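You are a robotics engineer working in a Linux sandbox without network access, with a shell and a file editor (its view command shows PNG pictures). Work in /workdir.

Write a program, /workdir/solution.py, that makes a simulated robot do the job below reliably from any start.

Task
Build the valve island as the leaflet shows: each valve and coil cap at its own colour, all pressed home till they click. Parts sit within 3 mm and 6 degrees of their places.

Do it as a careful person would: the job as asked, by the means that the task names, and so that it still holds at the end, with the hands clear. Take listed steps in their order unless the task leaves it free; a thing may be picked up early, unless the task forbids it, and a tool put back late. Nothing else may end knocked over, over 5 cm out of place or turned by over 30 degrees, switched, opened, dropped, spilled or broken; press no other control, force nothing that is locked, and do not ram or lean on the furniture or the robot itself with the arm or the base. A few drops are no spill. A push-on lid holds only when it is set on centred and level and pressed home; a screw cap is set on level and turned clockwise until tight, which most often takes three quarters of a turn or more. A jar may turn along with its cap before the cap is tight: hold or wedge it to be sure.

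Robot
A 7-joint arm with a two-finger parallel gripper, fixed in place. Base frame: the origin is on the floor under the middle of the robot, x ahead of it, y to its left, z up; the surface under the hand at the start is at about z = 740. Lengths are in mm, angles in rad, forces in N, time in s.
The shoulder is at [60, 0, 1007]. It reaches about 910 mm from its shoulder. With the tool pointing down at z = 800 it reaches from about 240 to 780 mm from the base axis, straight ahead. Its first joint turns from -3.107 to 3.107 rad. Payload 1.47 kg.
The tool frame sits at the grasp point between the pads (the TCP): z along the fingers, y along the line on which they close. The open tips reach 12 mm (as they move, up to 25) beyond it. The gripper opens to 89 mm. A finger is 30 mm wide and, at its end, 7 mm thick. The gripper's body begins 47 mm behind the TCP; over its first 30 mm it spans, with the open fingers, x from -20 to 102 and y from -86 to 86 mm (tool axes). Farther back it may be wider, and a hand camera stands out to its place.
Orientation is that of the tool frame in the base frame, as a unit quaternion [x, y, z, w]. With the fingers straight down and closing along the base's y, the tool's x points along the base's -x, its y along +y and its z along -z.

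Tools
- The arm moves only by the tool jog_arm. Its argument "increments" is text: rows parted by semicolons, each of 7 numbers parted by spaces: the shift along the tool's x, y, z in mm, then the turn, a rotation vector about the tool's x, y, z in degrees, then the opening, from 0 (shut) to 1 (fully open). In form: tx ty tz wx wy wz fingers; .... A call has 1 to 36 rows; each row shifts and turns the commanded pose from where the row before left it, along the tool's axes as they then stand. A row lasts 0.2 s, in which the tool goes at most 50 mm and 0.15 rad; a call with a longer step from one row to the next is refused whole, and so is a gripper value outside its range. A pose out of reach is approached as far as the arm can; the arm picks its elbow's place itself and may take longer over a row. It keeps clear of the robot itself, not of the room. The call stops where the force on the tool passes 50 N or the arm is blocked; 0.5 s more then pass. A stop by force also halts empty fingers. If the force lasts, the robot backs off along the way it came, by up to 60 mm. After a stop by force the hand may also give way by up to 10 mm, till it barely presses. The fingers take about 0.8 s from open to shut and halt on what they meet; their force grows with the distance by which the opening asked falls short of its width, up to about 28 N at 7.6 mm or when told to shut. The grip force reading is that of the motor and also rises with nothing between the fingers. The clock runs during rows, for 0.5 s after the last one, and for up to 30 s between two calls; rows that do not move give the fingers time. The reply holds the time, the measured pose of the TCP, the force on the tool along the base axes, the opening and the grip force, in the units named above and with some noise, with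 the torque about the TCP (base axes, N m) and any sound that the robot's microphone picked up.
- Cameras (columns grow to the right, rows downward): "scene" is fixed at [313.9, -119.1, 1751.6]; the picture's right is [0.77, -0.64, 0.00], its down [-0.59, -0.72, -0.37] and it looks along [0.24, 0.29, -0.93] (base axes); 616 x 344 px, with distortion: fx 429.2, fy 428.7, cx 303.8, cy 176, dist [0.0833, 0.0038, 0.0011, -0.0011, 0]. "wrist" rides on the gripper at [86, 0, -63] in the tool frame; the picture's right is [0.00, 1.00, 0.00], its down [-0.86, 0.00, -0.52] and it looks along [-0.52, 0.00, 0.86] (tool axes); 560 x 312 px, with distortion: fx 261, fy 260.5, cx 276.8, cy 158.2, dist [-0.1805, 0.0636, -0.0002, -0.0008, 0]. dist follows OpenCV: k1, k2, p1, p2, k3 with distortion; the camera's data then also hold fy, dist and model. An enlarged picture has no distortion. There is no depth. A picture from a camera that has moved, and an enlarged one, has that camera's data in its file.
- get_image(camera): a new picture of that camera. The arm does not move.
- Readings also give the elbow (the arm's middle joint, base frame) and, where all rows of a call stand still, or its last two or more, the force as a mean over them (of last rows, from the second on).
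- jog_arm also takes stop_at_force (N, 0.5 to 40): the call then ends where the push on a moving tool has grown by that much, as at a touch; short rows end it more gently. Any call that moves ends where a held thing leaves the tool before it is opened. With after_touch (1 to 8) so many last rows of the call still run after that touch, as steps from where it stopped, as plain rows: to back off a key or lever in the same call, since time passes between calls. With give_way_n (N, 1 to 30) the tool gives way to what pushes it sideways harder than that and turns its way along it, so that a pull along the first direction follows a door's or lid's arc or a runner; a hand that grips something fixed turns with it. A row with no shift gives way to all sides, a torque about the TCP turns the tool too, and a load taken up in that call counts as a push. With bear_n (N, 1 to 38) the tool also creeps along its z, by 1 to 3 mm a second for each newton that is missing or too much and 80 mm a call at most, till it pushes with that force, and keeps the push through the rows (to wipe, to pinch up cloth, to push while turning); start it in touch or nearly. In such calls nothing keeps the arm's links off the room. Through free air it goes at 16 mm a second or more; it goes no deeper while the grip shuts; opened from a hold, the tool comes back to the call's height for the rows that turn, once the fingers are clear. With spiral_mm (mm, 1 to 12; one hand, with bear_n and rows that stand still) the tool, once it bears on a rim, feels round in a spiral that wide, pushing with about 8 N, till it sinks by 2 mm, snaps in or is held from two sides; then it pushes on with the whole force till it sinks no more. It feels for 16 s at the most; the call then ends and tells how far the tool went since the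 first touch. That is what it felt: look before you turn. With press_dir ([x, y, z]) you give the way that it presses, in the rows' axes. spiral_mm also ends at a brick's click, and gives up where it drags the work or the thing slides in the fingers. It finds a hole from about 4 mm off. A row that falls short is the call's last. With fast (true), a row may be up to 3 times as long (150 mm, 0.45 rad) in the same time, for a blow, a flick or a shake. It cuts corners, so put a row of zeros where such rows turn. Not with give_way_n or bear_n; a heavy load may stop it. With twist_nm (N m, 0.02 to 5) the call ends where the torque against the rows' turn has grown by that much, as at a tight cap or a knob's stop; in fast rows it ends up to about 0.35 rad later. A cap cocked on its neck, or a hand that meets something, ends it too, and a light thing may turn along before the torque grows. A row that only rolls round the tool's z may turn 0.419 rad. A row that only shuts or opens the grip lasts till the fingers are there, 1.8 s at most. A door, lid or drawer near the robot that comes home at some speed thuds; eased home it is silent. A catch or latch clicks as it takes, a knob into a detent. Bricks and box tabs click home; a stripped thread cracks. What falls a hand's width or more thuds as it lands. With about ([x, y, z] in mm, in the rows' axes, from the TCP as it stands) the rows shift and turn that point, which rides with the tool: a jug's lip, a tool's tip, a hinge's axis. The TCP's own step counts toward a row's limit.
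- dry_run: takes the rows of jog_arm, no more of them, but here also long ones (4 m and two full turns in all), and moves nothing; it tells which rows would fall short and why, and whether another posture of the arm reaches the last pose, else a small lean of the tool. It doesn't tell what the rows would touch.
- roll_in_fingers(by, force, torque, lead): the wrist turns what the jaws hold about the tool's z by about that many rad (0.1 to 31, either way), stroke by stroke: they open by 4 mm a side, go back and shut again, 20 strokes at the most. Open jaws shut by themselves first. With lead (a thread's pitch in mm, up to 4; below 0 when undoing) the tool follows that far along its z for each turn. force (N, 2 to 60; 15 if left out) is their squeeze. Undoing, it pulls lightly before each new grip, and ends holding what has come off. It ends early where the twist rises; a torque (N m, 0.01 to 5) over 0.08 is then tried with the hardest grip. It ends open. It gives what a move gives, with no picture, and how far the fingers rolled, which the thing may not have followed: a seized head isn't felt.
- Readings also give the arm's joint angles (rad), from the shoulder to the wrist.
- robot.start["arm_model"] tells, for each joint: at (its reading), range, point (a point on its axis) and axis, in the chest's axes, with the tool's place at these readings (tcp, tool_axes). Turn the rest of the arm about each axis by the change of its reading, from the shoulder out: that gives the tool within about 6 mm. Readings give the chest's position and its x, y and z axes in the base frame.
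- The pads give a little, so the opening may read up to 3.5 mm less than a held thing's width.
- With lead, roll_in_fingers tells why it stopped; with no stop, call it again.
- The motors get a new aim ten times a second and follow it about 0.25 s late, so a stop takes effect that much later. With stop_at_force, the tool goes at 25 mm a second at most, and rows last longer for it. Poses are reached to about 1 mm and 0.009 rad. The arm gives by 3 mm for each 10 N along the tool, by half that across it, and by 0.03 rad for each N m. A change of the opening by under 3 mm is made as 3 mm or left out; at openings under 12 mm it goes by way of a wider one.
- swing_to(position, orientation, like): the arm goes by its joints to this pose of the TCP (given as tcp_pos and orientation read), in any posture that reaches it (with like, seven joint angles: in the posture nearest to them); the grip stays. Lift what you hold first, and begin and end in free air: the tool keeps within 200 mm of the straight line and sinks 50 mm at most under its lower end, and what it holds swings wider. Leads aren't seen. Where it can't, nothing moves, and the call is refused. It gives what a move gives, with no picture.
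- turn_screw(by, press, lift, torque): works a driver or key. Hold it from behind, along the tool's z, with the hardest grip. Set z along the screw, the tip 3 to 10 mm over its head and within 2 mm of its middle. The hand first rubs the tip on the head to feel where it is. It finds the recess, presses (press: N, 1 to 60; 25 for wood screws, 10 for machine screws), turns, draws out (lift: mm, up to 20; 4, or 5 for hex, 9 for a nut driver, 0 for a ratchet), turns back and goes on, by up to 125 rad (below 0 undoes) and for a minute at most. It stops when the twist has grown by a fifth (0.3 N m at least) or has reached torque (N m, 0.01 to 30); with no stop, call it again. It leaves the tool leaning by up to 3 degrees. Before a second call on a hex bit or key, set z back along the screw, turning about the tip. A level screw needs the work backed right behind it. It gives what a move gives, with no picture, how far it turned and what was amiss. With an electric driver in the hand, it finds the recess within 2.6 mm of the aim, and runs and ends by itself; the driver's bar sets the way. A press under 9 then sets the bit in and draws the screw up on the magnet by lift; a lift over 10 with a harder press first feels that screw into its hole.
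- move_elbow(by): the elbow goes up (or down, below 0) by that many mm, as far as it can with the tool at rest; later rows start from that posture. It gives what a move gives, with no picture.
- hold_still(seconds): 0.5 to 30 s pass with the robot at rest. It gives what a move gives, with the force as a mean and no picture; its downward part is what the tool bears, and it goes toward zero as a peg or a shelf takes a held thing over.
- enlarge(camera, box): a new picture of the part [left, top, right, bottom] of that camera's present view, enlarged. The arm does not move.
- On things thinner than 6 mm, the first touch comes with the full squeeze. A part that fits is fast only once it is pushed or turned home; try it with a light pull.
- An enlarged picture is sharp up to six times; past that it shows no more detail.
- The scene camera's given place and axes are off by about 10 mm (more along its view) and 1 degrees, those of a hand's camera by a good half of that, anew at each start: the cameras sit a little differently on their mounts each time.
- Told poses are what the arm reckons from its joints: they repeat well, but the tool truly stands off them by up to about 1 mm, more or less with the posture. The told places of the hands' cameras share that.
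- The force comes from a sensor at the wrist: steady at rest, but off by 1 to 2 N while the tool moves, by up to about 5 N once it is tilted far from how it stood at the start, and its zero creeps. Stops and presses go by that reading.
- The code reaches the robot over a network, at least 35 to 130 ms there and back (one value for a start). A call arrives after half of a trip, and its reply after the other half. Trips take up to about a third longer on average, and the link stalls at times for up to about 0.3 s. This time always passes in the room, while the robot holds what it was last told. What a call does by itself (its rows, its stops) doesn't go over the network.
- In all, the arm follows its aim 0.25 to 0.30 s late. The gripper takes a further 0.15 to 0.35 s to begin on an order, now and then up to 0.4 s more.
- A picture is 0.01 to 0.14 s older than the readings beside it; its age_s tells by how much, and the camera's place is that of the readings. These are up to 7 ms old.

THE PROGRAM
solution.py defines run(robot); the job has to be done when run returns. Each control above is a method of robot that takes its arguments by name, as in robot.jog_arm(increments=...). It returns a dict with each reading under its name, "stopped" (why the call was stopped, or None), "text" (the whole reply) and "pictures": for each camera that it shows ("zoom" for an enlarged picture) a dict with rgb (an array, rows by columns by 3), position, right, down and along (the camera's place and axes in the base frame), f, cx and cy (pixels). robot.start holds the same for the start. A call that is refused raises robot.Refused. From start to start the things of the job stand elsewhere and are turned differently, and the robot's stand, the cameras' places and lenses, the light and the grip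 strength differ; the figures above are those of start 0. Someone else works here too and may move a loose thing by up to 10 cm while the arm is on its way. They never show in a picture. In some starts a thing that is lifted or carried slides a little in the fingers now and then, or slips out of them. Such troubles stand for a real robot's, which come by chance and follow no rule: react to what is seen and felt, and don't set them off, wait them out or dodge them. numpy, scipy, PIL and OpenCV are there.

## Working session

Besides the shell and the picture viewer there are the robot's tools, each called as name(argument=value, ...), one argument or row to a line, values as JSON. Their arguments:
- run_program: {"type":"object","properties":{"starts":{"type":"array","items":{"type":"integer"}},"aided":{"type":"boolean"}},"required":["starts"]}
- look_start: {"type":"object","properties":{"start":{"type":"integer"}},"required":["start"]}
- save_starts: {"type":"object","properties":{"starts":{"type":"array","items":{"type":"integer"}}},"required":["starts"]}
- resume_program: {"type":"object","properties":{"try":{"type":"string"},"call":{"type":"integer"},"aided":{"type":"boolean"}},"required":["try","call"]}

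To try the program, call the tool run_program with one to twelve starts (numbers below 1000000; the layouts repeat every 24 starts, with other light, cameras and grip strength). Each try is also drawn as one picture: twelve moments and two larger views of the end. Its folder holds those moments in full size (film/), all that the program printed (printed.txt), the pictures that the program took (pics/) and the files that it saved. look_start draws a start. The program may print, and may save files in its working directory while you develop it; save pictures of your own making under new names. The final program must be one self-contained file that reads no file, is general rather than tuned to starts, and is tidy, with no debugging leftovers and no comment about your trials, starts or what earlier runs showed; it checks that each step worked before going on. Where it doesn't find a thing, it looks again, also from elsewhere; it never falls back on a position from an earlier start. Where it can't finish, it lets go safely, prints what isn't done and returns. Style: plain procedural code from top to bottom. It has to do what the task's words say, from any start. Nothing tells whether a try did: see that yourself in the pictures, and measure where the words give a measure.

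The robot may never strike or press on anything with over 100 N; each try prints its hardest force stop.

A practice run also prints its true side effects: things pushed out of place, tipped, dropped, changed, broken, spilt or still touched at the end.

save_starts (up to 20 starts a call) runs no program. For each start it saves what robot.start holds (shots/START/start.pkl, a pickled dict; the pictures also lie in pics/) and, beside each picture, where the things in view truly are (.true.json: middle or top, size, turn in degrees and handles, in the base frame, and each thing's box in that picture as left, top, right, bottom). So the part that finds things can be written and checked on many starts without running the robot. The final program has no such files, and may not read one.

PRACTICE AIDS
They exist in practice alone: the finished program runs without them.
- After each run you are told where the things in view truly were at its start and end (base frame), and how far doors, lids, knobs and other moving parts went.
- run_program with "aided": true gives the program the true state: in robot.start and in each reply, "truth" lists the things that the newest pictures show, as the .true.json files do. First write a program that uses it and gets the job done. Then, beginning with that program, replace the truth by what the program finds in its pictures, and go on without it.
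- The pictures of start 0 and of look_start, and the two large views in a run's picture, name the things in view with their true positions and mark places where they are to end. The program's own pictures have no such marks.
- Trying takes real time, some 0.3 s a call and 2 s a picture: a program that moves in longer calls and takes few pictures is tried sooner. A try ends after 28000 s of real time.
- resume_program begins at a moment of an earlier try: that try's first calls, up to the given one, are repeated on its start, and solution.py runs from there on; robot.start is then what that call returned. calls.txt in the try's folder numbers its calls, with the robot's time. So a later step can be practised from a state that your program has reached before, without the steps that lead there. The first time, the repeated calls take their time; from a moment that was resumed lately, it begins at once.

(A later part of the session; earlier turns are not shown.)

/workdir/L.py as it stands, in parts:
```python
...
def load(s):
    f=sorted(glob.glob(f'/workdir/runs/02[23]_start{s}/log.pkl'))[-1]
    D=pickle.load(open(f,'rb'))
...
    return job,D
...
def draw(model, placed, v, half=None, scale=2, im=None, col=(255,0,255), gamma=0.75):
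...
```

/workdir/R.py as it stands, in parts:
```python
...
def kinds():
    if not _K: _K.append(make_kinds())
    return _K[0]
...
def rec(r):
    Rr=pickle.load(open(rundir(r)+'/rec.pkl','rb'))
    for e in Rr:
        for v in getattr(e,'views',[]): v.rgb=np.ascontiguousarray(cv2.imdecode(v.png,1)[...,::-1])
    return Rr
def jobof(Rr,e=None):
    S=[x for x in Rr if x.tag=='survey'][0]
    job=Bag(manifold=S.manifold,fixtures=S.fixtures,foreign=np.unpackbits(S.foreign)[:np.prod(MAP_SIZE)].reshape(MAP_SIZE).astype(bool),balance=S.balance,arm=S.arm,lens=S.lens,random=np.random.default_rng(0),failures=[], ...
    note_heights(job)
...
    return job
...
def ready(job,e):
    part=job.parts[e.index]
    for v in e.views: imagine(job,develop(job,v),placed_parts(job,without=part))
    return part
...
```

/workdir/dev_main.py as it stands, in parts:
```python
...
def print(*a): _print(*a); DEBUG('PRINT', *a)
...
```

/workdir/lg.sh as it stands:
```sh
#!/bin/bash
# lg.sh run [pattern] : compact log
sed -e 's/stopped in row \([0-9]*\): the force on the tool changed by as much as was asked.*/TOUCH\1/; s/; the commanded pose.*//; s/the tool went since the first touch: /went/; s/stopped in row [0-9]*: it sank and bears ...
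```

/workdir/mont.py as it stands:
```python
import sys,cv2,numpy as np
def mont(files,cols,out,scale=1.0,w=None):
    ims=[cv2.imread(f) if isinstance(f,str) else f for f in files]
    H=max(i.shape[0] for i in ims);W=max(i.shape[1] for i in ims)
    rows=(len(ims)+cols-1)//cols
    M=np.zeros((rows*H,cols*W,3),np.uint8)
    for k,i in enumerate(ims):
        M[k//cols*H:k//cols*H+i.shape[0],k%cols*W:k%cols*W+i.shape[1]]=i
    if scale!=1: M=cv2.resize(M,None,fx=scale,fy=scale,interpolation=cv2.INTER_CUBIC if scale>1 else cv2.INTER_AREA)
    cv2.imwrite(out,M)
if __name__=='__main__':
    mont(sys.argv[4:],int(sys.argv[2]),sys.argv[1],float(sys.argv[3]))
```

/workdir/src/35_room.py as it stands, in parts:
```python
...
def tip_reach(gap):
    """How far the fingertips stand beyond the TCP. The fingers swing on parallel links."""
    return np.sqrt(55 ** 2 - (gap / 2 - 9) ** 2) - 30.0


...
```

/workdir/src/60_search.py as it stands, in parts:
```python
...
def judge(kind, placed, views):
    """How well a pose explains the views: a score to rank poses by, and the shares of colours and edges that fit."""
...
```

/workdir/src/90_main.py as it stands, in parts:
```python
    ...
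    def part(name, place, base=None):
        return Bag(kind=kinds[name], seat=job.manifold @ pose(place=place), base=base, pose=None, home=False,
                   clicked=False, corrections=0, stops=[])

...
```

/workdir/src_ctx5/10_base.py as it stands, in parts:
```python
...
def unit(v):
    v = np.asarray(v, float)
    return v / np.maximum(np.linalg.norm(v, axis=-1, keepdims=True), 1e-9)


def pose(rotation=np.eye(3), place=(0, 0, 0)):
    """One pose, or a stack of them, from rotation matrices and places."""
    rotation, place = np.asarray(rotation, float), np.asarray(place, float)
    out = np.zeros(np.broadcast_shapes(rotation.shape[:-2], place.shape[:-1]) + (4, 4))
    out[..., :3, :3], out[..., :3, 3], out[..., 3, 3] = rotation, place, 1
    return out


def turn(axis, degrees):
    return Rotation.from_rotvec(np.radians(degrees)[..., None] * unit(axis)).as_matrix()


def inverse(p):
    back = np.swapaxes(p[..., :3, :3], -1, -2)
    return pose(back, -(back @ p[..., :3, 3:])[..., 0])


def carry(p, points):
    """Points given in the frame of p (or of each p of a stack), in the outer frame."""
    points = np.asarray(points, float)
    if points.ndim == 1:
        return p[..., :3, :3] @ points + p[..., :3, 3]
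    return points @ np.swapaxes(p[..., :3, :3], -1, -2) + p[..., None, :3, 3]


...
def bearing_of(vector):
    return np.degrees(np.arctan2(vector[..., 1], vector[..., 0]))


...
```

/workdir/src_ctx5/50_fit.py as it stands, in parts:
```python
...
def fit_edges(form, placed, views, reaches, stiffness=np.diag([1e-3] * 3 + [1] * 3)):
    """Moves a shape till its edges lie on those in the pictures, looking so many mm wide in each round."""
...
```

```bash
cd /workdir && ./lg.sh 032_start61 | awk -F'[][]' '$2>=700 && $2<=802'; cat R.py
```

```text
[700] inspect: silencer n3 c0.96 e0.53 err[-0.5 -0.5 -0.1] tilt 94/94 yaw -130/43
[700] misfit: 96.4 -41.5 94.0 -2.1 False
[700] move: silencer cost 10.0 axis [ 1. 0. -0.] lean 11/11 w15.0 open 22.0 way 2 at [ 84. 94. -24.]
[705] glance: silencer n1 c0.97 e0.52 err[-0.7 -0.5 -0.1] tilt 94/94 yaw 43/43 near 0.52 far 0.53 moved [-0.1 0.2 -0. 0. 0. 0. ]
[709] grip: gap 16.7 for 15.0 slack [ 0.4 0. -0.1 0. 0. 0. ] F[-0.5, -0.7, 0.2]
[713] glance: silencer n1 c0.95 e0.52 err[-0.2 0.5 -0.3] tilt 94/95 yaw -135/45 near 0.52 far 0.49 moved [-0.1 0.3 -0.1 -0. 0. 0.1]
[715] set down at: -0.8
[724] inspect: silencer n3 c0.96 e0.55 err[-0.6 -0.4 0.1] tilt 95/94 yaw -135/45
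[724] misfit: 245.2 -41.5 94.8 -0.2 False
[724] move: silencer cost 6.2 axis [1. 0. 0.] lean 50/45 w13.4 open 22.0 way 0 at [ 144. -242. -24.]
[730] glance: silencer n1 c0.97 e0.59 err[-0.3 -0.1 0.1] tilt 95/94 yaw 45/45 near 0.59 far 0.62 moved [-0. 0.4 0. 0.1 0. -0. ]
[734] grip: gap 12.4 for 13.4 slack [ 0.4 -0. -0.4 0. -0. 0. ] F[0.1, -0.1, -0.6]
[740] glance: silencer n1 c0.89 e0.53 err[-1.5 -0.1 0.6] tilt 0/1 yaw 105/94 near 0.53 far 0.58 moved [-0. 0.1 -0. -0. 0. 0. ]
[742] lowered: [-0.3 -0.3 8.8] F[-1.1, -0.5, -0.3] gap 11.9 TOUCH5
[743] push: h 8.1 xy [ 517.5 -444.9] d [ 0.7 -0.2 -0.3] F[ 0. -0.2 0.1] T[0.07, -0.11, 0.09] rot [ 0. -0.1 -0. ]
[744] push: h 4.8 xy [ 517.8 -445. ] d [-0.3 0.5 -0.5] F[-0.2 0.1 0.2] T[0.05, -0.1, 0.06] rot [-0. -0.1 0.1]
[745] push: h 3.3 xy [ 517.8 -444.7] d [-1. 0.7 -2.5] F[ 0.3 -0.5 2.9] T[0.1, -0.21, 0.07] rot [-0.1 -0.3 0.1]
[746] push: h 3.2 xy [ 517.8 -444.8] d [-1.6 1.3 -5.9] F[ 0.6 -0.3 7.9] T[0.13, -0.29, 0.08] rot [-0.1 -0.3 0.1]
[747] push: h 3.1 xy [ 517.8 -445. ] d [-2.2 2.1 -9.3] F[-0.8 0.9 12.2] T[0.21, -0.32, 0.15] rot [-0.1 -0.5 0.1]
[748] push: h 3.1 xy [ 517.9 -445.5] d [ -3.1 3.3 -12.8] F[-0.4 0.3 16.9] T[0.26, -0.45, 0.15] rot [ 0. -0.4 -0. ]
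[749] push: h 3.2 xy [ 518. -445.3] d [ -3.5 3.4 -14.5] F[ 1.1 0.3 17.3] T[0.21, -0.54, 0.09] rot [-0.5 -0.1 0. ]
[750] push: h 3.1 xy [ 517.9 -445.7] d [ -3.5 4. -15.7] F[ 0. 0.2 19.7] T[0.22, -0.56, 0.1] rot [ 0.2 -0.1 -0.1]
[751] push: h 2.8 xy [ 517.9 -446. ] d [ -4.2 4.9 -18.9] F[-0.1 0.7 23.2] T[0.26, -0.69, 0.13] rot [-0.2 -0.4 -0.1]
[752] [-1.3, 0.8, 25.6] heard: snap
[752] push: h 1.3 xy [ 518.2 -445.3] d [ -5.1 4.9 -20.9] F[-0.4 1.4 25.9] T[0.24, -0.75, 0.12] rot [ 0.1 -0.3 0.3]
[752] pressed: [ 0.2 -0.7 -1.2] F[-1.3, 0.8, 25.6] gap 11.9 heard: snap
[761] inspect: silencer n3 c0.94 e0.64 err[ 0.1 0.2 -0.2] tilt 2/0 yaw 154/93
[761] misfit: 0.4 -0.7 1.7 -11.0 True
[767] inspect: silencer n3 c0.95 e0.57 err[-0.4 0.7 -0.1] tilt 94/94 yaw -2/-175
[767] misfit: 162.2 -41.5 94.0 20.0 False
[767] move: silencer cost 5.4 axis [1. 0. 0.] lean 64/30 w13.5 open 22.0 way 0 at [ 52. -152. -24.]
[771] glance: silencer n1 c0.97 e0.53 err[-0.3 0.8 -0.1] tilt 94/94 yaw -175/-175 near 0.53 far 0.53 moved [-0.1 -0.1 -0.1 -0. 0. 0. ]
[775] grip: gap 12.7 for 13.5 slack [ 0.3 0. 0.1 -0. -0.1 -0. ] F[-0.4, -1.1, -0.5]
[781] glance: silencer n1 c0.89 e0.50 err[-0.9 0.7 -0.5] tilt 0/2 yaw 105/105 near 0.50 far 0.52 moved [ 0. -0.1 0. 0. -0. -0. ]
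[783] lowered: [-0.1 -0.2 8.3] F[-1.0, -1.0, -0.5] gap 12.7 TOUCH5
[784] push: h 7.2 xy [ 497.2 -419.8] d [ 0.5 -0. 0.1] F[-0.4 0.2 0.3] T[0.12, -0.18, 0.06] rot [ 0.1 0. -0.1]
[785] push: h 3.7 xy [ 497.7 -419.5] d [-0.7 0.3 0.1] F[ 1.4 -1.3 -0.1] T[0.08, -0.21, 0.04] rot [-0.1 -0. -0.1]
[786] push: h 2.9 xy [ 497.4 -419.5] d [-0.9 0.6 -2.6] F[ 1.8 -0.9 3.1] T[0.14, -0.26, 0.06] rot [-0.1 -0.2 -0. ]
[787] push: h 2.7 xy [ 497.6 -419.7] d [-1.4 1.2 -5.9] F[1. 0.1 8.4] T[0.2, -0.31, 0.08] rot [-0.2 -0.1 0. ]
[788] push: h 2.4 xy [ 497.4 -419.8] d [-1.7 1.9 -9.1] F[ 0.7 0.2 11.9] T[0.26, -0.41, 0.1] rot [-0.3 -0.5 0. ]
[789] [-0.1, -0.2, 15.0] heard: snap
[789] push: h 1.6 xy [ 498.6 -420.4] d [ -3.5 3.1 -11.8] F[ 0.6 0.9 15.8] T[0.22, -0.44, 0.09] rot [ 0.1 -0.1 0.1]
[789] pressed: [-0.1 0.1 -0.9] F[-0.1, -0.2, 15.0] gap 12.7 heard: snap
[802] inspect: silencer n3 c0.97 e0.63 err[-0. -0.1 -0.1] tilt 1/0 yaw -77/105
[802] misfit: 0.2 -0.6 0.9 -2.0 True
from L import *
import os
_K=[]
def kinds():
    if not _K: _K.append(make_kinds())
    return _K[0]
def rundir(r): return sorted(glob.glob(f'/workdir/runs/{int(r):03d}_start*'))[0] if '_' not in str(r) else f'/workdir/runs/{r}'
def rec(r):
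    Rr=pickle.load(open(rundir(r)+'/rec.pkl','rb'))
    for e in Rr:
        for v in getattr(e,'views',[]): v.rgb=np.ascontiguousarray(cv2.imdecode(v.png,1)[...,::-1])
    return Rr
def jobof(Rr,e=None):
    S=[x for x in Rr if x.tag=='survey'][0]
    job=Bag(manifold=S.manifold,fixtures=S.fixtures,foreign=np.unpackbits(S.foreign)[:np.prod(MAP_SIZE)].reshape(MAP_SIZE).astype(bool),balance=S.balance,arm=S.arm,lens=S.lens,random=np.random.default_rng(0),failures=[],held=None,gap=60)
    note_heights(job)
    job.parts=list_parts(job) if 0 else [Bag(kind=kinds()[n],pose=p,home=False,stops=[],seat=job.manifold@pose(place=q)) for (n,p),q in zip((e or S).parts,SEATS)]
    return job
SEATS=[(x,0,0) for x in STATIONS.values()]+[(x,10,28) for x in STATIONS.values()]+[(x,10,55) for x in STATIONS.values()]+[(108,17,0),(108,-17,0),(-112,0,0)]
def ready(job,e):
    part=job.parts[e.index]
    for v in e.views: imagine(job,develop(job,v),placed_parts(job,without=part))
    return part
def show(Rr,calls,out='v/a.png',cols=4,scale=1.0,lines=True):
    ims=[]
    for e in Rr:
        if e.call in calls and hasattr(e,'views'):
            job=jobof(Rr,e); part=ready(job,e)
            for v in e.views:
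                im=draw(part.kind.form,e.pose,v,scale=1.4) if lines else cv2.resize((255*(v.rgb[:,:,::-1]/255.)**.75).astype(np.uint8),None,fx=1.4,fy=1.4)
                w=im.shape[1]; h=im.shape[0]; im=np.ascontiguousarray(im[:,(w-int(h*1.15))//2:(w+int(h*1.15))//2]); cv2.putText(im,f'{e.call} {e.tag}',(4,16),0,.55,(255,255,255)); ims.append(im)
    mont(ims,cols,out,scale)
def state(Rr,call):
    st=[e for e in Rr if e.tag=='state' and e.call<=call][-1]
    job=jobof(Rr); vars(job).update(st.job)
    for p,q in zip(job.parts,st.parts): vars(p).update(q)
    refresh(job); return job
if __name__=='__main__':
    show(rec(sys.argv[1]),[int(c) for c in sys.argv[2:] if c!='n'],lines='n' not in sys.argv)
```

```bash
cd /workdir && ./lg.sh 032_start57 | awk -F'[][]' '$2>=755'; echo; ./lg.sh 032_start57 | awk -F'[][]' '$2>=98 && $2<=138'
```

```text
[759] inspect: elbow n3 c0.87 e0.50 err[0.1 0.2 1.5] tilt 89/91 yaw 90/91
[759] misfit: 202.2 -39.4 88.9 -179.7 False
[759] move: elbow cost 3.8 axis [-1. 0. -0.] lean 44/45 w16.1 open 24.0 way 0 at [ -2. -153. -23.]
[764] glance: elbow n1 c0.92 e0.47 err[-0.2 0. 1.5] tilt 89/91 yaw 90/91 near 0.47 far 0.58 moved [-0.2 0.3 -0.1 0.1 0. -0. ]
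[768] grip: gap 16.0 for 16.1 slack [-0.4 0. 0.2 0. -0. 0. ] F[-0.5, 0.0, -1.3]
[773] glance: elbow n1 c0.68 e0.54 err[-2.8 0.1 -0.2] tilt 0/1 yaw -90/-92 near 0.54 far 0.53 moved [-0.1 0.1 -0. -0. 0. 0. ]
[775] lowered: [0.4 0.5 8.2] F[-0.7, -0.2, -2.0] gap 16.0 stops so far: 1, the hardest at 50 N ; TOUCH4
[776] push: h 7.7 xy [554.8 292.4] d [-0.3 0.5 -0.5] F[ 1. -0.1 0.8] T[-0.05, -0.2, 0.02] rot [ 0. -0.1 -0.1]
[777] push: h 3.7 xy [554.2 292.4] d [-0.3 0. 0. ] F[1.1 1.2 0.2] T[0.03, -0.21, 0.08] rot [-0. 0.6 0. ]
[778] push: h 2.7 xy [553.9 292.6] d [-0.6 -0.4 -2.5] F[0. 1.3 4.2] T[0.02, -0.24, 0.07] rot [-0.2 -0.4 0.2]
[779] push: h 2.6 xy [553.9 292.6] d [-1.3 -0.6 -5.9] F[0.5 0.7 9.2] T[-0.03, -0.28, 0.05] rot [ 0.4 -0.6 -0.3]
[780] push: h 2.7 xy [554.6 292.6] d [-2.7 -0.9 -9.5] F[-1. -0.4 13.7] T[-0.05, -0.39, 0.03] rot [ 0. -0.1 -0.1]
[781] push: h 2.3 xy [554.4 292.5] d [ -3.5 -1.3 -12.6] F[-1.3 -0.1 18.4] T[-0.05, -0.52, 0.02] rot [-0.1 -0.7 0.2]
[782] push: h 2.3 xy [554.5 292.8] d [ -4.6 -2. -16.1] F[-1.1 -0.4 22.6] T[-0.06, -0.63, 0.0] rot [ 0.2 -0.4 -0.1]
[783] [-2.4, -0.8, 24.1] heard: snap ; stops so far: 1, the hardest at 50 N
[783] push: h 1.1 xy [554.4 293.2] d [ -5.4 -2.9 -18.4] F[-2. -0.9 26.2] T[-0.02, -0.71, 0.02] rot [ 0. -0.3 -0.1]
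[783] pressed: [ 0.1 -1. -1.4] F[-2.4, -0.8, 24.1] gap 16.0 heard: snap ; stops so far: 1, the hardest at 50 N
[793] inspect: elbow n3 c0.90 e0.60 err[-1.7 0.7 -0.5] tilt 2/0 yaw -91/-92
[793] misfit: 0.4 -0.7 1.7 -1.4 True
[800] inspect: coil n3 c0.89 e0.67 err[-0.4 -0.6 -0.2] tilt 0/0 yaw -90/-90
[800] misfit: 0.2 -0.2 0.4 0.3 False
[808] inspect: coil n3 c0.85 e0.65 err[-0.5 -0.5 -0.4] tilt 0/0 yaw -90/-90
[808] misfit: 0.1 -0.4 0.3 -0.3 False
[815] inspect: coil n3 c0.88 e0.62 err[-0.3 0.3 -0.1] tilt 0/0 yaw -90/-90
[815] misfit: 0.3 0.0 0.2 0.0 False
[821] inspect: coil n3 c0.85 e0.64 err[-0.9 0.5 -0. ] tilt 2/0 yaw -104/-105
[821] misfit: 0.4 0.0 1.7 -13.7 False
[825] glance: coil n1 c0.90 e0.62 err[-0.9 0.4 -0.1] tilt 2/0 yaw -104/-105 near 0.62 far 0.66 moved [ 0. 0.1 0. -0. -0. 0.2]
[829] grip: gap 24.4 for 24.0 slack [ 0.1 0. -0. -0. -0.2 -0. ] F[-0.5, 0.3, -0.9]
[830] turned: -13.7 [-0.7 0.5 -1.2] [-0.06, -0.12, 0.02]
[838] inspect: coil n3 c0.86 e0.66 err[-0.6 0.3 0.1] tilt 0/0 yaw -90/-89
[838] misfit: 0.1 0.2 0.3 0.2 False
[838] PRINT: The valve island is built.

[98] inspect: green valve n3 c0.95 e0.56 err[-0.1 -0.1 -0.3] tilt 89/90 yaw -72/84
[98] misfit: 226.9 -34.6 89.0 17.8 False
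[98] move: green valve cost 2.9 axis [0. 1. 0.] lean 29/60 w53.7 open 62.0 way 0 at [ -66. -226. -21.]
[102] glance: green valve n1 c0.94 e0.64 err[-0.2 -0.3 -0.2] tilt 89/90 yaw -72/84 near 0.64 far 0.61 moved [-0.2 -0.1 -0.1 -0.1 -0.1 -0.1]
[106] grip: gap 54.0 for 53.7 slack [ 0. 0. -0.8 -0. 0.2 -0. ] F[-0.5, 0.4, -0.3]
[113] glance: green valve n1 c0.84 e0.48 err[ 0.2 -0.5 -0.4] tilt 0/1 yaw -90/-90 near 0.48 far 0.57 moved [-0.4 -0. -0.1 -0.1 0.1 0. ]
[115] lowered: [-0.5 0.5 8.2] F[-0.8, -0.5, -0.9] gap 54.0 TOUCH5
[116] push: h 10.0 xy [576.9 227.5] d [-1.4 -0.6 -2.8] F[ 0.7 -0.2 5. ] T[0.2, -0.04, 0.01] rot [ 0.2 -0.3 0.1]
[117] push: h 9.1 xy [576.4 227.4] d [-1.6 -0.9 -5.4] F[0.3 0.2 9.3] T[0.28, -0.04, -0.01] rot [ 0.4 -0.4 0. ]
[118] push: h 8.8 xy [576.6 227.7] d [-2.5 -1.5 -8.6] F[-0.8 -0.7 14.9] T[0.37, 0.05, 0.18] rot [ 0. -0.1 0.1]
[119] push: h 7.2 xy [576.6 227.7] d [ -3.4 -1.8 -10. ] F[ 0.3 -0.5 16.9] T[0.47, -0.03, 0.19] rot [0.3 0. 0.1]
[120] push: h 7.0 xy [576.6 227.7] d [ -3.7 -2.1 -11.3] F[ 0.9 0.7 19.5] T[0.49, 0.0, 0.19] rot [0.2 0.1 0.2]
[121] push: h 6.2 xy [577. 227.3] d [ -4.7 -1.9 -14. ] F[-1.5 -0.7 24.8] T[0.54, 0.05, 0.17] rot [ 0.2 -0.1 0.1]
[122] push: h 4.9 xy [577. 227.3] d [ -5.8 -2.3 -16.2] F[-0.8 -0.9 28. ] T[0.7, 0.02, 0.05] rot [ 0.4 -0.3 -0.1]
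[123] [-0.5, 0.4, -0.1] heard: snap ; stops so far: 1, the hardest at 50 N ; stopped in row 1: the force on the tool passed its limit at 50 N (the readings are from after the stop)
[123] push: h 0.5 xy [576.5 227.1] d [-2. -0.5 0.6] F[0.2 0.3 1.4] T[0.05, -0.01, -0.07] rot [-0.3 -0.2 -0.4]
[123] pressed: [ 0.2 0.1 -2. ] F[-0.5, 0.4, -0.1] gap 54.0 heard: snap ; stops so far: 1, the hardest at 50 N ; stopped in row 1: the force on the tool passed its limit at 50 N (the readings are from 
[132] inspect: green valve n3 c0.91 e0.63 err[-0.6 0.5 -0.5] tilt 1/0 yaw -90/-90
[132] misfit: 0.2 -0.4 0.6 0.1 True
[138] inspect: blue valve n3 c0.97 e0.58 err[-0.3 0. -0.5] tilt 90/90 yaw -30/-1
[138] misfit: 280.3 -34.4 90.1 59.7 False
[138] move: blue valve cost 3.0 axis [0. 1. 0.] lean 30/60 w53.7 open 62.0 way 0 at [-244. -186. -20.]
```

```bash
cd /workdir && ./lg.sh 032_start49 | awk -F'[][]' '$2>=179 && $2<=254'; echo; ./lg.sh 032_start56 | awk -F'[][]' '$2>=209 && $2<=278'
```

```text
[179] inspect: red valve n3 c0.98 e0.64 err[-0.8 -0. 0. ] tilt 0/0 yaw -127/-127
[179] misfit: 338.1 -12.4 0.1 8.2 False
[179] move: red valve cost 3.8 axis [1. 0. 0.] lean 45/45 w23.8 open 32.0 way 0 at [-315. 26. -12.]
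[183] glance: red valve n1 c0.95 e0.62 err[-0.7 0.2 0.2] tilt 0/0 yaw -127/-127 near 0.62 far 0.65 moved [ 0.1 -0.2 -0.2 -0. -0.1 0.1]
[187] grip: gap 23.9 for 23.8 slack [-0.2 -0. -0.1 -0. -0.3 0. ] F[0.2, 0.2, 0.4]
[194] glance: red valve n1 c0.88 e0.58 err[-0. -0.3 0.2] tilt 0/0 yaw -135/-135 near 0.58 far 0.59 moved [-0.2 0.3 -0.1 -0. -0.1 -0. ]
[196] lowered: [-1.6 -0.5 9.7] F[0.7, 1.0, 0.7] gap 23.9 TOUCH4
[197] push: h 12.1 xy [ 616.8 -253.9] d [ 0.7 2.2 -3.4] F[-2.3 -0.6 7.9] T[-0.07, 0.15, 0.01] rot [-0.2 0.1 -0.4]
[198] push: h 12.1 xy [ 616.6 -253.9] d [-0.2 2.4 -6.9] F[-2.4 0.9 11.5] T[0.07, 0.17, 0.01] rot [-0.3 -0.2 -0.2]
[199] push: h 11.9 xy [ 616.5 -254.1] d [ -1.3 3.1 -10.2] F[-0.8 -0.7 16. ] T[-0.05, 0.16, -0.06] rot [-0.1 -0.5 0.1]
[200] push: h 11.9 xy [ 616.4 -254.1] d [ -1.9 3.2 -12.4] F[-1.9 1.2 19.4] T[-0.06, 0.09, -0.08] rot [-0.2 -0.7 0.2]
[202] felt: [ 1.3 -0.6 3.5] F[9.9, 5.1, 7.6] gap 23.9 went[0.4, 1.4, -5.8]
[203] push: h 5.9 xy [ 616.8 -252.6] d [ 0.3 1. -3.4] F[ 6.8 4.2 14.8] T[0.1, -0.42, -0.18] rot [-0.2 -0.1 -0.1]
[204] push: h 5.9 xy [ 616.7 -252.7] d [ 0.6 2.2 -6.9] F[ 6.3 3.9 18.5] T[-0.02, -0.46, -0.18] rot [-0.1 -0.2 -0. ]
[205] [5.7, 3.4, 18.3] heard: snap
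[205] push: h 2.3 xy [ 617. -252.5] d [ 0.5 2.9 -6.8] F[ 5.8 3.4 19.1] T[0.0, -0.26, -0.08] rot [-0.1 0.1 0.1]
[205] pressed: [ 1. -0.7 -0.2] F[5.7, 3.4, 18.3] gap 23.9 heard: snap
[216] inspect: red valve n3 c0.92 e0.57 err[-0.4 -0.4 -0.2] tilt 3/3 yaw -135/-135
[216] misfit: 1.2 0.3 2.8 0.5 True
[222] top press: [0.3 0.8 0. ] F[0.4, 0.2, 0.0] gap 0.0 
[231] inspect: red valve n3 c0.93 e0.57 err[-0.1 -0.7 -0.8] tilt 3/3 yaw -135/-135
[231] misfit: 1.0 -0.2 2.8 -0.0 True
[237] top press: [-0.6 -0.2 0.5] F[0.2, 0.2, 0.2] gap 0.0 
[246] inspect: red valve n3 c0.92 e0.58 err[ 0. -0.5 -0.8] tilt 2/2 yaw -135/-135
[246] misfit: 1.1 -0.2 2.0 -0.1 True
[254] inspect: yellow valve n3 c0.99 e0.67 err[-0.5 -0.2 -0. ] tilt 76/76 yaw -128/-127
[254] misfit: 271.7 -27.6 76.1 7.4 False
[254] move: yellow valve cost 7.3 axis [-0. 0. -1.] lean 28/15 w27.7 open 38.0 way 8 at [-188. 72. -17.]

[209] inspect: red valve n3 c0.97 e0.60 err[-0.3 0.2 -0.3] tilt 90/90 yaw -80/-6
[209] misfit: 229.6 -34.3 90.0 9.9 False
[209] move: red valve cost 2.9 axis [ 0. -1. -0.] lean 45/45 w53.7 open 62.0 way 0 at [ -40. -235. -20.]
[214] glance: red valve n1 c0.98 e0.63 err[ 0.3 0. -0.5] tilt 90/90 yaw -63/-6 near 0.63 far 0.64 moved [-0.6 -0.2 -0.3 -0. 0.1 -0.1]
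[218] grip: gap 54.0 for 53.7 slack [-0. 0. -0.1 -0. -0. 0. ] F[-0.1, 0.5, 0.7]
[224] glance: red valve n1 c0.93 e0.61 err[-0.2 0.3 -0.2] tilt 0/0 yaw -90/-90 near 0.61 far 0.62 moved [-0.2 0.2 0.3 -0. 0.1 -0. ]
[226] lowered: [-0.5 0.6 8. ] F[0.5, 1.0, 0.4] gap 54.0 TOUCH5
[227] push: h 10.5 xy [577.4 242.3] d [-1.3 -0.5 -3.5] F[0.5 1.2 5.4] T[0.04, 0.07, 0.06] rot [ 0.2 -0.2 0. ]
[228] push: h 8.8 xy [577.2 242. ] d [-1.8 -0.4 -5.3] F[-1.1 0.3 9.2] T[0.1, 0.14, 0.06] rot [ 0.3 -0. 0.1]
[229] push: h 8.6 xy [577.2 242.1] d [-2.8 -0.8 -8.6] F[-1.6 0.9 14.9] T[0.18, 0.05, 0.06] rot [ 0.2 -0.2 0. ]
[230] push: h 7.8 xy [577.3 242.1] d [ -3.8 -0.9 -10.8] F[-0.9 0.6 16.5] T[0.17, 0.06, 0.08] rot [ 0.3 -0.3 -0. ]
[231] push: h 7.8 xy [577.5 242.4] d [ -4.6 -1.3 -12.6] F[ 0. 1.2 18.5] T[0.22, 0.0, 0.0] rot [-0.1 0.1 0. ]
[232] push: h 7.3 xy [577.4 242.3] d [ -5.3 -1.4 -15.6] F[-1.4 0. 23.3] T[0.26, 0.04, 0.0] rot [ 0.3 -0.1 0. ]
[233] push: h 6.4 xy [577.3 242.3] d [ -6.2 -1.7 -18.2] F[-1.6 0.1 27.9] T[0.39, 0.07, 0.01] rot [ 0.5 -0.3 -0. ]
[234] push: h 3.5 xy [577.4 242. ] d [ -7.4 -1.7 -18.8] F[ 0.2 0.5 28.1] T[0.34, 0.0, -0.01] rot [-0.2 -0.3 -0.2]
[235] [0.4, 1.1, 0.8] heard: snap ; stops so far: 1, the hardest at 50 N ; stopped in row 1: the force on the tool passed its limit at 50 N (the readings are from after the stop)
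[235] push: h -1.6 xy [576.5 241.9] d [-3.3 -0.5 0.8] F[0.4 0.6 1.4] T[-0.19, 0.03, 0.09] rot [-0.5 -0.1 -0.3]
[235] pressed: [ 0.1 -0.4 -4.1] F[0.4, 1.1, 0.8] gap 54.0 heard: snap ; stops so far: 1, the hardest at 50 N ; stopped in row 1: the force on the tool passed its limit at 50 N (the readings are from a
[244] inspect: red valve n3 c0.89 e0.61 err[-0.4 0.3 -0.6] tilt 3/3 yaw -90/-90
[244] misfit: 0.8 0.5 3.0 0.0 True
[250] top press: [0.2 0.2 0.6] F[-0.2, 0.4, 1.0] gap 0.0 stops so far: 1, the hardest at 50 N
[258] inspect: red valve n3 c0.85 e0.55 err[-0.7 0.3 -0.5] tilt 3/3 yaw -90/-90
[258] misfit: 0.9 0.6 2.8 -0.0 True
[264] top press: [0. 0.1 0.5] F[0.1, 0.2, 0.7] gap 0.0 stops so far: 1, the hardest at 50 N
[272] inspect: red valve n3 c0.86 e0.54 err[-1. -0.8 -0.4] tilt 2/2 yaw -90/-90
[272] misfit: 1.3 0.7 2.2 -0.1 True
[278] inspect: yellow valve n3 c0.97 e0.63 err[-0.6 0.4 -0.2] tilt 53/53 yaw -104/-104
[278] misfit: 239.8 -28.0 52.8 -14.4 False
[278] move: yellow valve cost 2.2 axis [0. 1. 0.] lean 7/60 w53.7 open 62.0 way 0 at [-163. -11. -22.]
```

```bash
cd /workdir && grep -ho "hardest at [0-9]* N" runs/*/log.txt | sort | uniq -c; cat L.py | head -60; cat > roll_test.py <<'E'
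from R import *
import sys
np.set_printoptions(suppress=True, linewidth=220)
ims=[]
for d in sorted(glob.glob('/workdir/runs/03[012]_start*')):
    if not os.path.exists(d+'/rec.pkl'): continue
    Rr=rec(d.split('/')[-1])
    for e in Rr:
        if e.tag=='glance' and e.name=='silencer' and e.held and e.pose[2,2]>0.9:
            job=jobof(Rr,e); part=ready(job,e); k=part.kind; v=e.views[0]
            T=[t for t in e.truth if t['name']=='bronze silencer']; c=carry(e.pose,k.form.middle); t=min(T,key=lambda t:np.linalg.norm(c-t['centre']))
            true=(t['yaw']-bearing_of(e.pose[:3,0])+30)%60-30
            rolls=np.arange(-30,30,3); sc=[]
            for r in rolls:
                p=fit_edges(k.form,e.pose@pose(turn(Z,r)),[v],(1.2,1,0.8,0.6),np.diag([1]*3+[2e3,2e3,2e5]))
                j=judge(k,p,[v]); sc.append(j.edges)
            sc=np.array(sc)
            sight=unit(carry(inverse(e.pose),v.pose[:3,3]))
            print(d[-11:],e.call,f'true {true:.1f} best {rolls[sc.argmax()]} gain {sc.max()-sc[10]:.3f} el {np.degrees(np.arcsin(sight[2])):.0f}',(100*sc).round().astype(int))
            im=draw(k.form,e.pose,v,scale=1.0); ims.append(im)
mont(ims[:12],3,'v/a.png',0.9)
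E
python3 roll_test.py
```

```text
    119 hardest at 50 N
import glob,pickle,time,sys
from mont import mont
def DEBUG(*a): print(*a)
for f in sorted(glob.glob('/workdir/src/[0-9]*.py')): exec(compile(open(f).read(),f,'exec'))
def draw_solids(im,view,placed,solids,col=(255,0,255),s=1):
    for b in solids:
        h=cv2.convexHull((((project(view,carry(placed,b.corners))+.5)*s-.5)*16).astype(np.int32))
        cv2.polylines(im,[h],True,col,1,cv2.LINE_AA,4)
    return im
def load(s):
    f=sorted(glob.glob(f'/workdir/runs/02[23]_start{s}/log.pkl'))[-1]
    D=pickle.load(open(f,'rb'))
    job=Bag(manifold=D['M'],lens=D['lens'],arm=D['arm'],joints=D['joints'],tool=D['tool'],aim=D['tool'],gap=0,held=None,parts=[],random=np.random.default_rng(0),pressed=None,in_hand=None)
    return job,D
def up(im):  # map array (x,y) -> picture
    return np.ascontiguousarray(np.swapaxes(im,0,1)[::-1])
def paint0(view, near, solids, placed):
    to_part = inverse(placed) @ view.pose
    h,w=near.shape
    u,v=np.meshgrid(np.arange(w),np.arange(h)); rays=np.stack([(u-view.centre[0])/view.f,(v-view.centre[1])/view.f,np.ones_like(u)]).reshape(3,-1).astype(np.float32)
    for b in solids:
        hgt=b.planes[:,:3]@to_part[:3,3]+b.planes[:,3]
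        s=(-(b.planes[:,:3]@to_part[:3,:3])/hgt[:,None]).astype(np.float32)@rays
        e=s[hgt>0].min(0); l=s[hgt<0].max(0,initial=0)
        np.maximum(near,(e*(e>l)).reshape(h,w),out=near)
def prep0(v):
    v.edges=edge_field(v); v.nearness=np.zeros(v.rgb.shape[:2],np.float32)
    if hasattr(v,'tool'):
        g=round(v.gap/4)*4; paint0(v,v.nearness,hand_shape(g,g).fingers,v.tool)
    return v
def draw(model, placed, v, half=None, scale=2, im=None, col=(255,0,255), gamma=0.75):
    k = seen_edges(model, placed, v)
    if im is None: im = cv2.resize((255*(v.rgb[:, :, ::-1]/255.)**gamma).astype(np.uint8), None, fx=scale, fy=scale, interpolation=cv2.INTER_CUBIC)
    e = model.edges
    a, b = [(project(v, carry(placed, e.at[k] + s * e.along[k] * e.length[k, None])) + .5) * scale - .5 for s in (-.25, .25)]
    for p, q in zip(a, b): cv2.line(im, tuple((p * 16).astype(int).tolist()), tuple((q * 16).astype(int).tolist()), col, 1, cv2.LINE_AA, 4)
    if half:
        c = (project(v, carry(placed, model.middle)) * scale).astype(int)
        im = cv2.getRectSubPix(im, (2 * half, 2 * half), (float(c[0]), float(c[1])))
    return im
import inspect as _insp
def defaults(f): return {k:float(v.default)+0.013 for k,v in _insp.signature(f).parameters.items()}
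def measure(make, params, free, sets, rounds=5, stiff=(1,)*6, shift=1.0, wide=6):
    from scipy.spatial import cKDTree
    for it in range(rounds):
        model = make(**params); d = {}
        for name in free:
            m2 = make(**{**params, name: params[name] + 1e-3})
            dist, j = cKDTree(m2.edges.at).query(model.edges.at)
            d[name] = (m2.edges.at[j] - model.edges.at) * (dist < 0.01)[:, None] / 1e-3
        nv = sum(len(s[1]) for s in sets); N = len(free) + 6 * len(sets) + 2 * nv
        H = np.diag(np.r_[np.ones(len(free)), np.tile(stiff,len(sets)), np.full(2*nv,shift)]); b = np.zeros(N); iv = 0
        for i, s in enumerate(sets):
            for v in s[1]:
                reach = wide if it < 2 else 3
                k = seen_edges(model, s[0], v); o = len(free) + 6 * len(sets) + 2 * iv; iv += 1
                if len(k)==0: continue
                m = edge_matches(model, s[0], v, k, reach)
                J = np.c_[np.stack([(m.rates[:,:3]*d[n][k]).sum(1) for n in free],1), m.rates, m.normal]
                idx = np.r_[np.arange(len(free)), len(free)+6*i+np.arange(6), o, o+1]
031_start26 1246 true -0.3 best 0 gain 0.000 el 6 [50 49 49 49 51 54 52 54 52 55 56 53 51 50 51 51 51 52 49 48]
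031_start26 1304 true -0.9 best 0 gain 0.000 el 6 [52 52 52 52 52 53 54 55 54 56 56 56 54 54 54 53 53 53 52 52]
031_start27 617 true 0.8 best 0 gain 0.000 el 4 [50 50 50 50 51 52 53 52 53 54 57 57 55 53 52 52 52 52 51 50]
031_start27 676 true -0.2 best 3 gain 0.030 el 5 [26 28 26 27 27 28 27 27 27 27 29 32 30 29 28 29 29 27 26 26]
031_start27 712 true 0.7 best 0 gain 0.000 el 76 [68 69 69 71 70 70 69 69 70 72 73 72 72 71 69 69 70 70 69 68]
031_start29 729 true -6.9 best -9 gain 0.013 el 20 [52 52 51 51 51 51 53 54 54 53 53 51 51 50 49 49 49 48 49 50]
031_start29 792 true 2.1 best 0 gain 0.000 el 20 [46 46 46 47 47 49 49 50 50 50 50 50 50 49 49 49 47 45 46 46]
031_start30 810 true 22.8 best 21 gain 0.043 el 5 [50 52 51 49 48 48 47 48 48 50 51 51 52 51 50 53 54 56 55 52]
031_start30 896 true 0.7 best -3 gain 0.039 el 20 [43 42 43 44 44 44 46 47 47 48 44 44 44 44 45 45 43 43 43 43]
031_start39 566 true -1.1 best 0 gain 0.000 el 9 [48 49 49 49 48 50 50 50 51 52 53 50 50 50 49 47 47 47 47 47]
031_start39 624 true -0.0 best 0 gain 0.000 el 9 [40 40 41 41 40 39 41 40 40 42 47 44 43 43 42 41 40 39 40 39]
032_start49 701 true -0.1 best 9 gain 0.026 el 3 [48 48 49 50 50 49 50 50 49 49 50 50 51 53 51 51 49 48 48 48]
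032_start49 745 true 0.0 best 0 gain 0.000 el 4 [50 50 50 51 51 51 51 51 52 52 53 52 52 52 51 51 51 50 50 50]
032_start55 644 true -0.1 best -6 gain 0.038 el 9 [42 43 45 45 45 46 46 47 49 48 45 45 44 44 45 44 43 43 42 43]
032_start55 679 true -0.1 best -3 gain 0.012 el 9 [29 30 30 30 30 30 30 30 31 31 30 30 30 29 29 29 29 30 29 30]
032_start56 684 true 0.0 best 3 gain 0.005 el 21 [49 49 50 50 51 52 51 50 51 52 52 53 50 50 51 51 50 50 48 49]
032_start56 745 true 0.2 best 0 gain 0.000 el 7 [46 46 46 45 47 48 49 47 48 49 49 48 49 48 47 48 47 47 47 47]
032_start57 626 true 0.1 best 3 gain 0.006 el 8 [48 48 47 47 47 49 51 49 50 52 55 55 53 49 49 48 49 49 49 48]
032_start57 689 true -0.2 best 0 gain 0.000 el 8 [47 47 47 48 49 49 48 49 49 49 51 50 49 48 49 49 49 48 47 47]
032_start58 629 true -0.0 best 3 gain 0.006 el 22 [51 51 51 52 53 53 54 54 53 55 55 56 54 54 54 54 53 51 50 51]
032_start58 692 true -0.1 best 0 gain 0.000 el 10 [41 41 41 46 43 41 43 43 44 46 48 47 43 45 44 42 42 42 41 41]
032_start61 740 true -10.9 best -12 gain 0.036 el 6 [52 52 54 55 55 57 57 57 55 54 54 54 53 53 53 53 52 52 51 52]
032_start61 781 true -0.0 best 0 gain 0.000 el 19 [48 48 48 50 50 50 49 49 49 51 51 51 51 49 49 48 48 48 48 48]
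```

View /workdir/v/a.png

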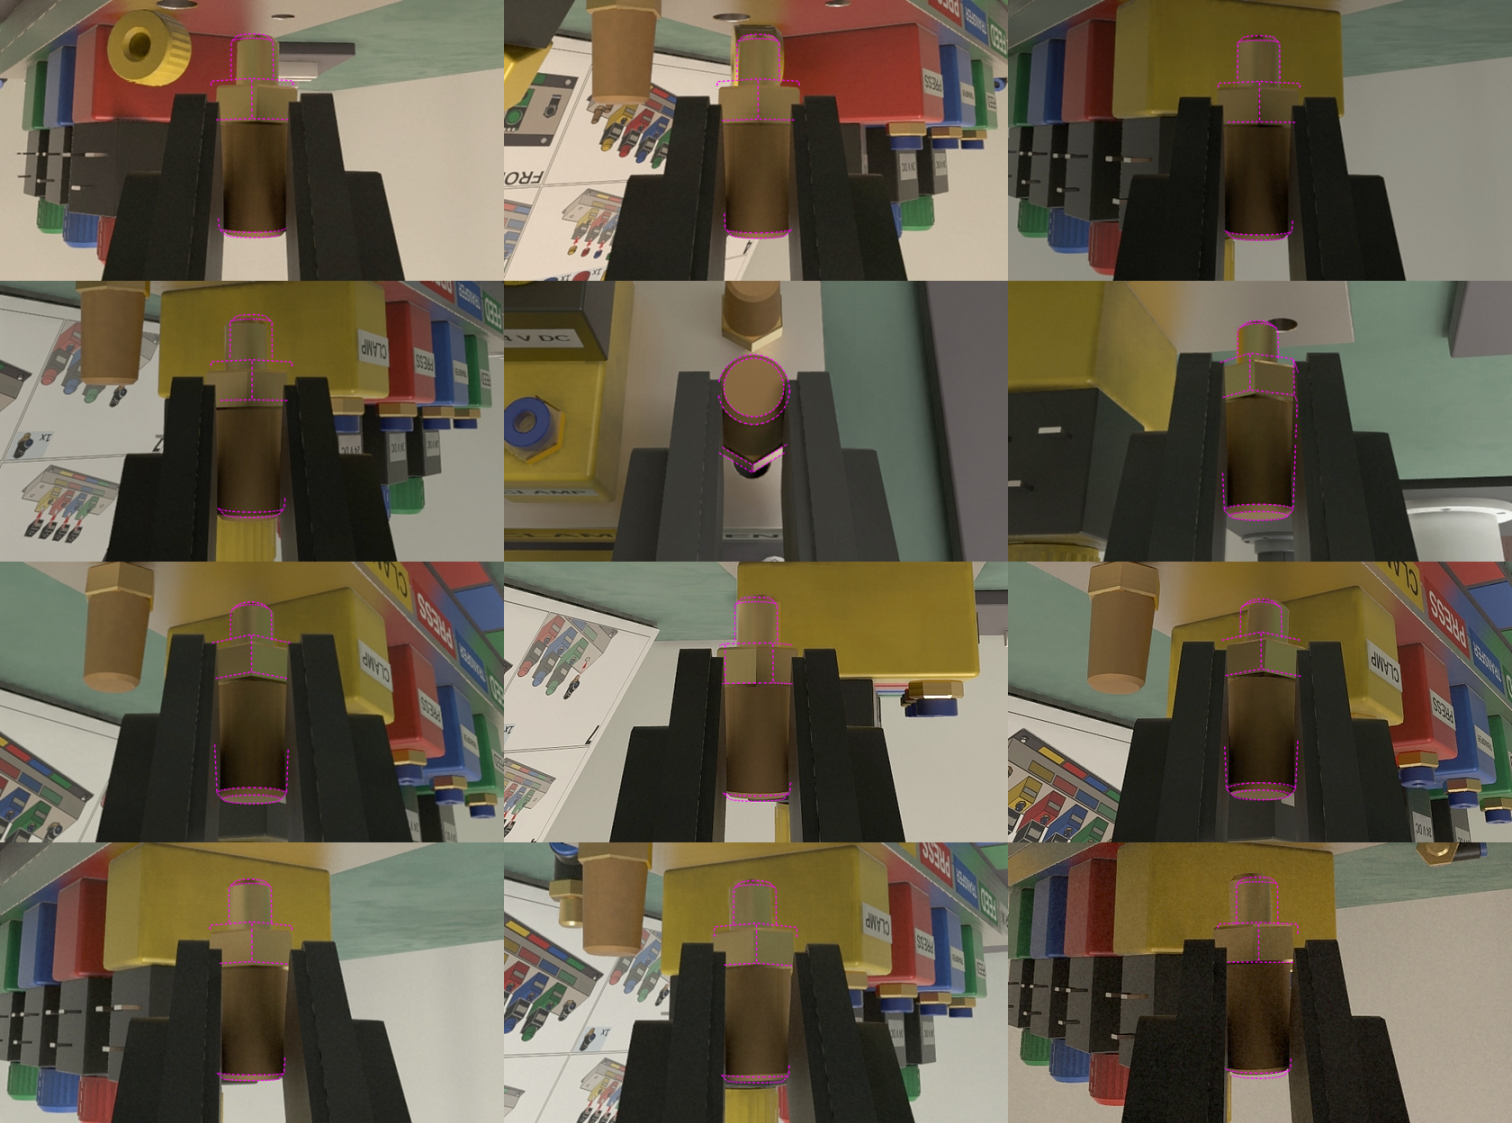

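```bash
cd /workdir && cat > roll2.py <<'E'
from R import *
import sys,re
np.set_printoptions(suppress=True, linewidth=220)
for d in sorted(glob.glob('/workdir/runs/0[23][0129]_start*')):
    if not os.path.exists(d+'/rec.pkl'): continue
    Rr=pickle.load(open(d+'/rec.pkl','rb')); log=open(d+'/log.txt').read().split('\n')
    mv=None; prev=None
    for e in Rr:
        if e.tag=='move': mv=e
        if e.tag=='glance' and e.name=='silencer' and not e.held: prev=e
        if e.tag=='glance' and e.name=='silencer' and e.held and e.pose[2,2]>0.9:
            k=kinds()['silencer']
            T=[t for t in e.truth if t['name']=='bronze silencer']; c=carry(e.pose,k.form.middle); t=min(T,key=lambda t:np.linalg.norm(c-t['centre']))
            true=(t['yaw']-bearing_of(e.pose[:3,0])+30)%60-30
            g=[l for l in log if ' grip: ' in l and mv.call<int(l[1:].split()[0])<e.call][-1]
            G=mv.move.grip
            tips=carry(G,[[-15,0,tip_reach(14)],[15,0,tip_reach(14)]])
            print(d[-11:],e.call,f'true {true:5.1f}', 'closing',G[:3,1].round(2),'fwd',G[:3,2].round(2),'tips yz',tips[:,1:].round(1).tolist(), re.search(r'gap .*? slack',g)[0], 'vgap',e.views[0].gap)
E
python3 roll2.py
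```

```text
/029_start0 647 true   0.2 closing [1. 0. 0.] fwd [ 0.   -0.71 -0.71] tips yz [[-3.5, 22.4], [17.7, 1.2]] gap 12.4 for 13.4 slack vgap 12.4
/029_start0 723 true   0.0 closing [1. 0. 0.] fwd [ 0.   -0.71 -0.71] tips yz [[-3.5, 22.4], [17.7, 1.2]] gap 12.4 for 13.4 slack vgap 12.4
029_start11 660 true   2.2 closing [0.98 0.17 0.  ] fwd [ 0.09 -0.49 -0.87] tips yz [[-4.0, 18.6], [21.5, 3.6]] gap 12.8 for 13.6 slack vgap 12.8
029_start11 705 true  -2.8 closing [1. 0. 0.] fwd [ 0.   -0.71 -0.71] tips yz [[-3.5, 22.4], [17.7, 1.2]] gap 12.4 for 13.4 slack vgap 12.4
029_start12 712 true  -1.1 closing [1. 0. 0.] fwd [ 0.   -0.5  -0.87] tips yz [[-3.9, 19.0], [22.1, 4.0]] gap 12.7 for 13.5 slack vgap 12.7
029_start12 776 true  -0.1 closing [1. 0. 0.] fwd [ 0.   -0.71 -0.71] tips yz [[-3.5, 22.4], [17.7, 1.2]] gap 12.4 for 13.4 slack vgap 12.4
/029_start4 827 true   1.0 closing [ 0.64  0.77 -0.  ] fwd [ 0.54 -0.45 -0.71] tips yz [[-1.3, 23.9], [12.3, 2.7]] gap 12.0 for 12.8 slack vgap 12.0
/029_start4 888 true  -0.3 closing [1. 0. 0.] fwd [ 0.   -0.71 -0.71] tips yz [[-3.5, 22.4], [17.7, 1.2]] gap 12.3 for 13.4 slack vgap 12.3
031_start26 1246 true  -0.3 closing [1. 0. 0.] fwd [ 0.   -0.71 -0.71] tips yz [[-5.0, 23.9], [16.2, 2.7]] gap 12.4 for 13.4 slack vgap 12.4
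031_start26 1304 true  -0.9 closing [1. 0. 0.] fwd [ 0.   -0.71 -0.71] tips yz [[-5.0, 23.9], [16.2, 2.7]] gap 12.4 for 13.4 slack vgap 12.4
031_start27 617 true   0.8 closing [1. 0. 0.] fwd [ 0.   -0.71 -0.71] tips yz [[-5.0, 23.9], [16.2, 2.7]] gap 12.4 for 13.4 slack vgap 12.4
031_start27 676 true  -0.2 closing [1. 0. 0.] fwd [ 0.   -0.71 -0.71] tips yz [[-5.0, 23.9], [16.2, 2.7]] gap 12.4 for 13.4 slack vgap 12.4
031_start27 712 true   0.7 closing [1. 0. 0.] fwd [ 0.    0.87 -0.5 ] tips yz [[-10.9, 3.1], [4.1, 29.1]] gap 12.0 for 12.9 slack vgap 12.0
031_start29 729 true  -6.9 closing [0.64 0.77 0.  ] fwd [ 0.38 -0.32 -0.87] tips yz [[-2.5, 19.0], [14.2, 4.0]] gap 12.8 for 13.4 slack vgap 12.8
031_start29 792 true   2.1 closing [1. 0. 0.] fwd [ 0.   -0.5  -0.87] tips yz [[-3.9, 19.0], [22.1, 4.0]] gap 12.8 for 13.5 slack vgap 12.8
031_start30 810 true  22.8 closing [0.94 0.34 0.  ] fwd [ 0.24 -0.66 -0.71] tips yz [[-3.3, 22.4], [16.6, 1.2]] gap 12.4 for 13.3 slack vgap 12.4
031_start30 896 true   0.7 closing [1. 0. 0.] fwd [ 0.   -0.5  -0.87] tips yz [[-5.7, 20.1], [20.3, 5.1]] gap 12.9 for 13.5 slack vgap 12.9
031_start39 566 true  -1.1 closing [1. 0. 0.] fwd [ 0.   -0.71 -0.71] tips yz [[-5.0, 23.9], [16.2, 2.7]] gap 12.3 for 13.4 slack vgap 12.3
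031_start39 624 true  -0.0 closing [1. 0. 0.] fwd [ 0.   -0.71 -0.71] tips yz [[-5.0, 23.9], [16.2, 2.7]] gap 12.3 for 13.4 slack vgap 12.3
032_start49 701 true  -0.1 closing [1. 0. 0.] fwd [ 0.   -0.71 -0.71] tips yz [[-5.0, 23.9], [16.2, 2.7]] gap 12.5 for 13.4 slack vgap 12.5
032_start49 745 true   0.0 closing [1. 0. 0.] fwd [ 0.   -0.71 -0.71] tips yz [[-5.0, 23.9], [16.2, 2.7]] gap 12.5 for 13.4 slack vgap 12.5
032_start55 644 true  -0.1 closing [1. 0. 0.] fwd [ 0.   -0.71 -0.71] tips yz [[-5.0, 23.9], [16.2, 2.7]] gap 12.4 for 13.4 slack vgap 12.4
032_start55 679 true  -0.1 closing [1. 0. 0.] fwd [ 0.   -0.71 -0.71] tips yz [[-5.0, 23.9], [16.2, 2.7]] gap 12.4 for 13.4 slack vgap 12.4
032_start56 684 true   0.0 closing [1. 0. 0.] fwd [ 0.   -0.5  -0.87] tips yz [[-5.7, 20.1], [20.3, 5.1]] gap 12.8 for 13.5 slack vgap 12.8
032_start56 745 true   0.2 closing [1. 0. 0.] fwd [ 0.   -0.71 -0.71] tips yz [[-5.0, 23.9], [16.2, 2.7]] gap 12.4 for 13.4 slack vgap 12.4
032_start57 626 true   0.1 closing [1. 0. 0.] fwd [ 0.   -0.71 -0.71] tips yz [[-5.0, 23.9], [16.2, 2.7]] gap 12.3 for 13.4 slack vgap 12.3
032_start57 689 true  -0.2 closing [1. 0. 0.] fwd [ 0.   -0.71 -0.71] tips yz [[-5.0, 23.9], [16.2, 2.7]] gap 12.3 for 13.4 slack vgap 12.3
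032_start58 629 true  -0.0 closing [1. 0. 0.] fwd [ 0.   -0.5  -0.87] tips yz [[-5.7, 20.1], [20.3, 5.1]] gap 12.9 for 13.5 slack vgap 12.9
032_start58 692 true  -0.1 closing [1. 0. 0.] fwd [ 0.   -0.71 -0.71] tips yz [[-5.0, 23.9], [16.2, 2.7]] gap 12.5 for 13.4 slack vgap 12.5
032_start61 740 true -10.9 closing [1. 0. 0.] fwd [ 0.   -0.71 -0.71] tips yz [[-5.0, 23.9], [16.2, 2.7]] gap 12.4 for 13.4 slack vgap 11.9
032_start61 781 true  -0.0 closing [1. 0. 0.] fwd [ 0.   -0.5  -0.87] tips yz [[-5.7, 20.1], [20.3, 5.1]] gap 12.7 for 13.5 slack vgap 12.7
```

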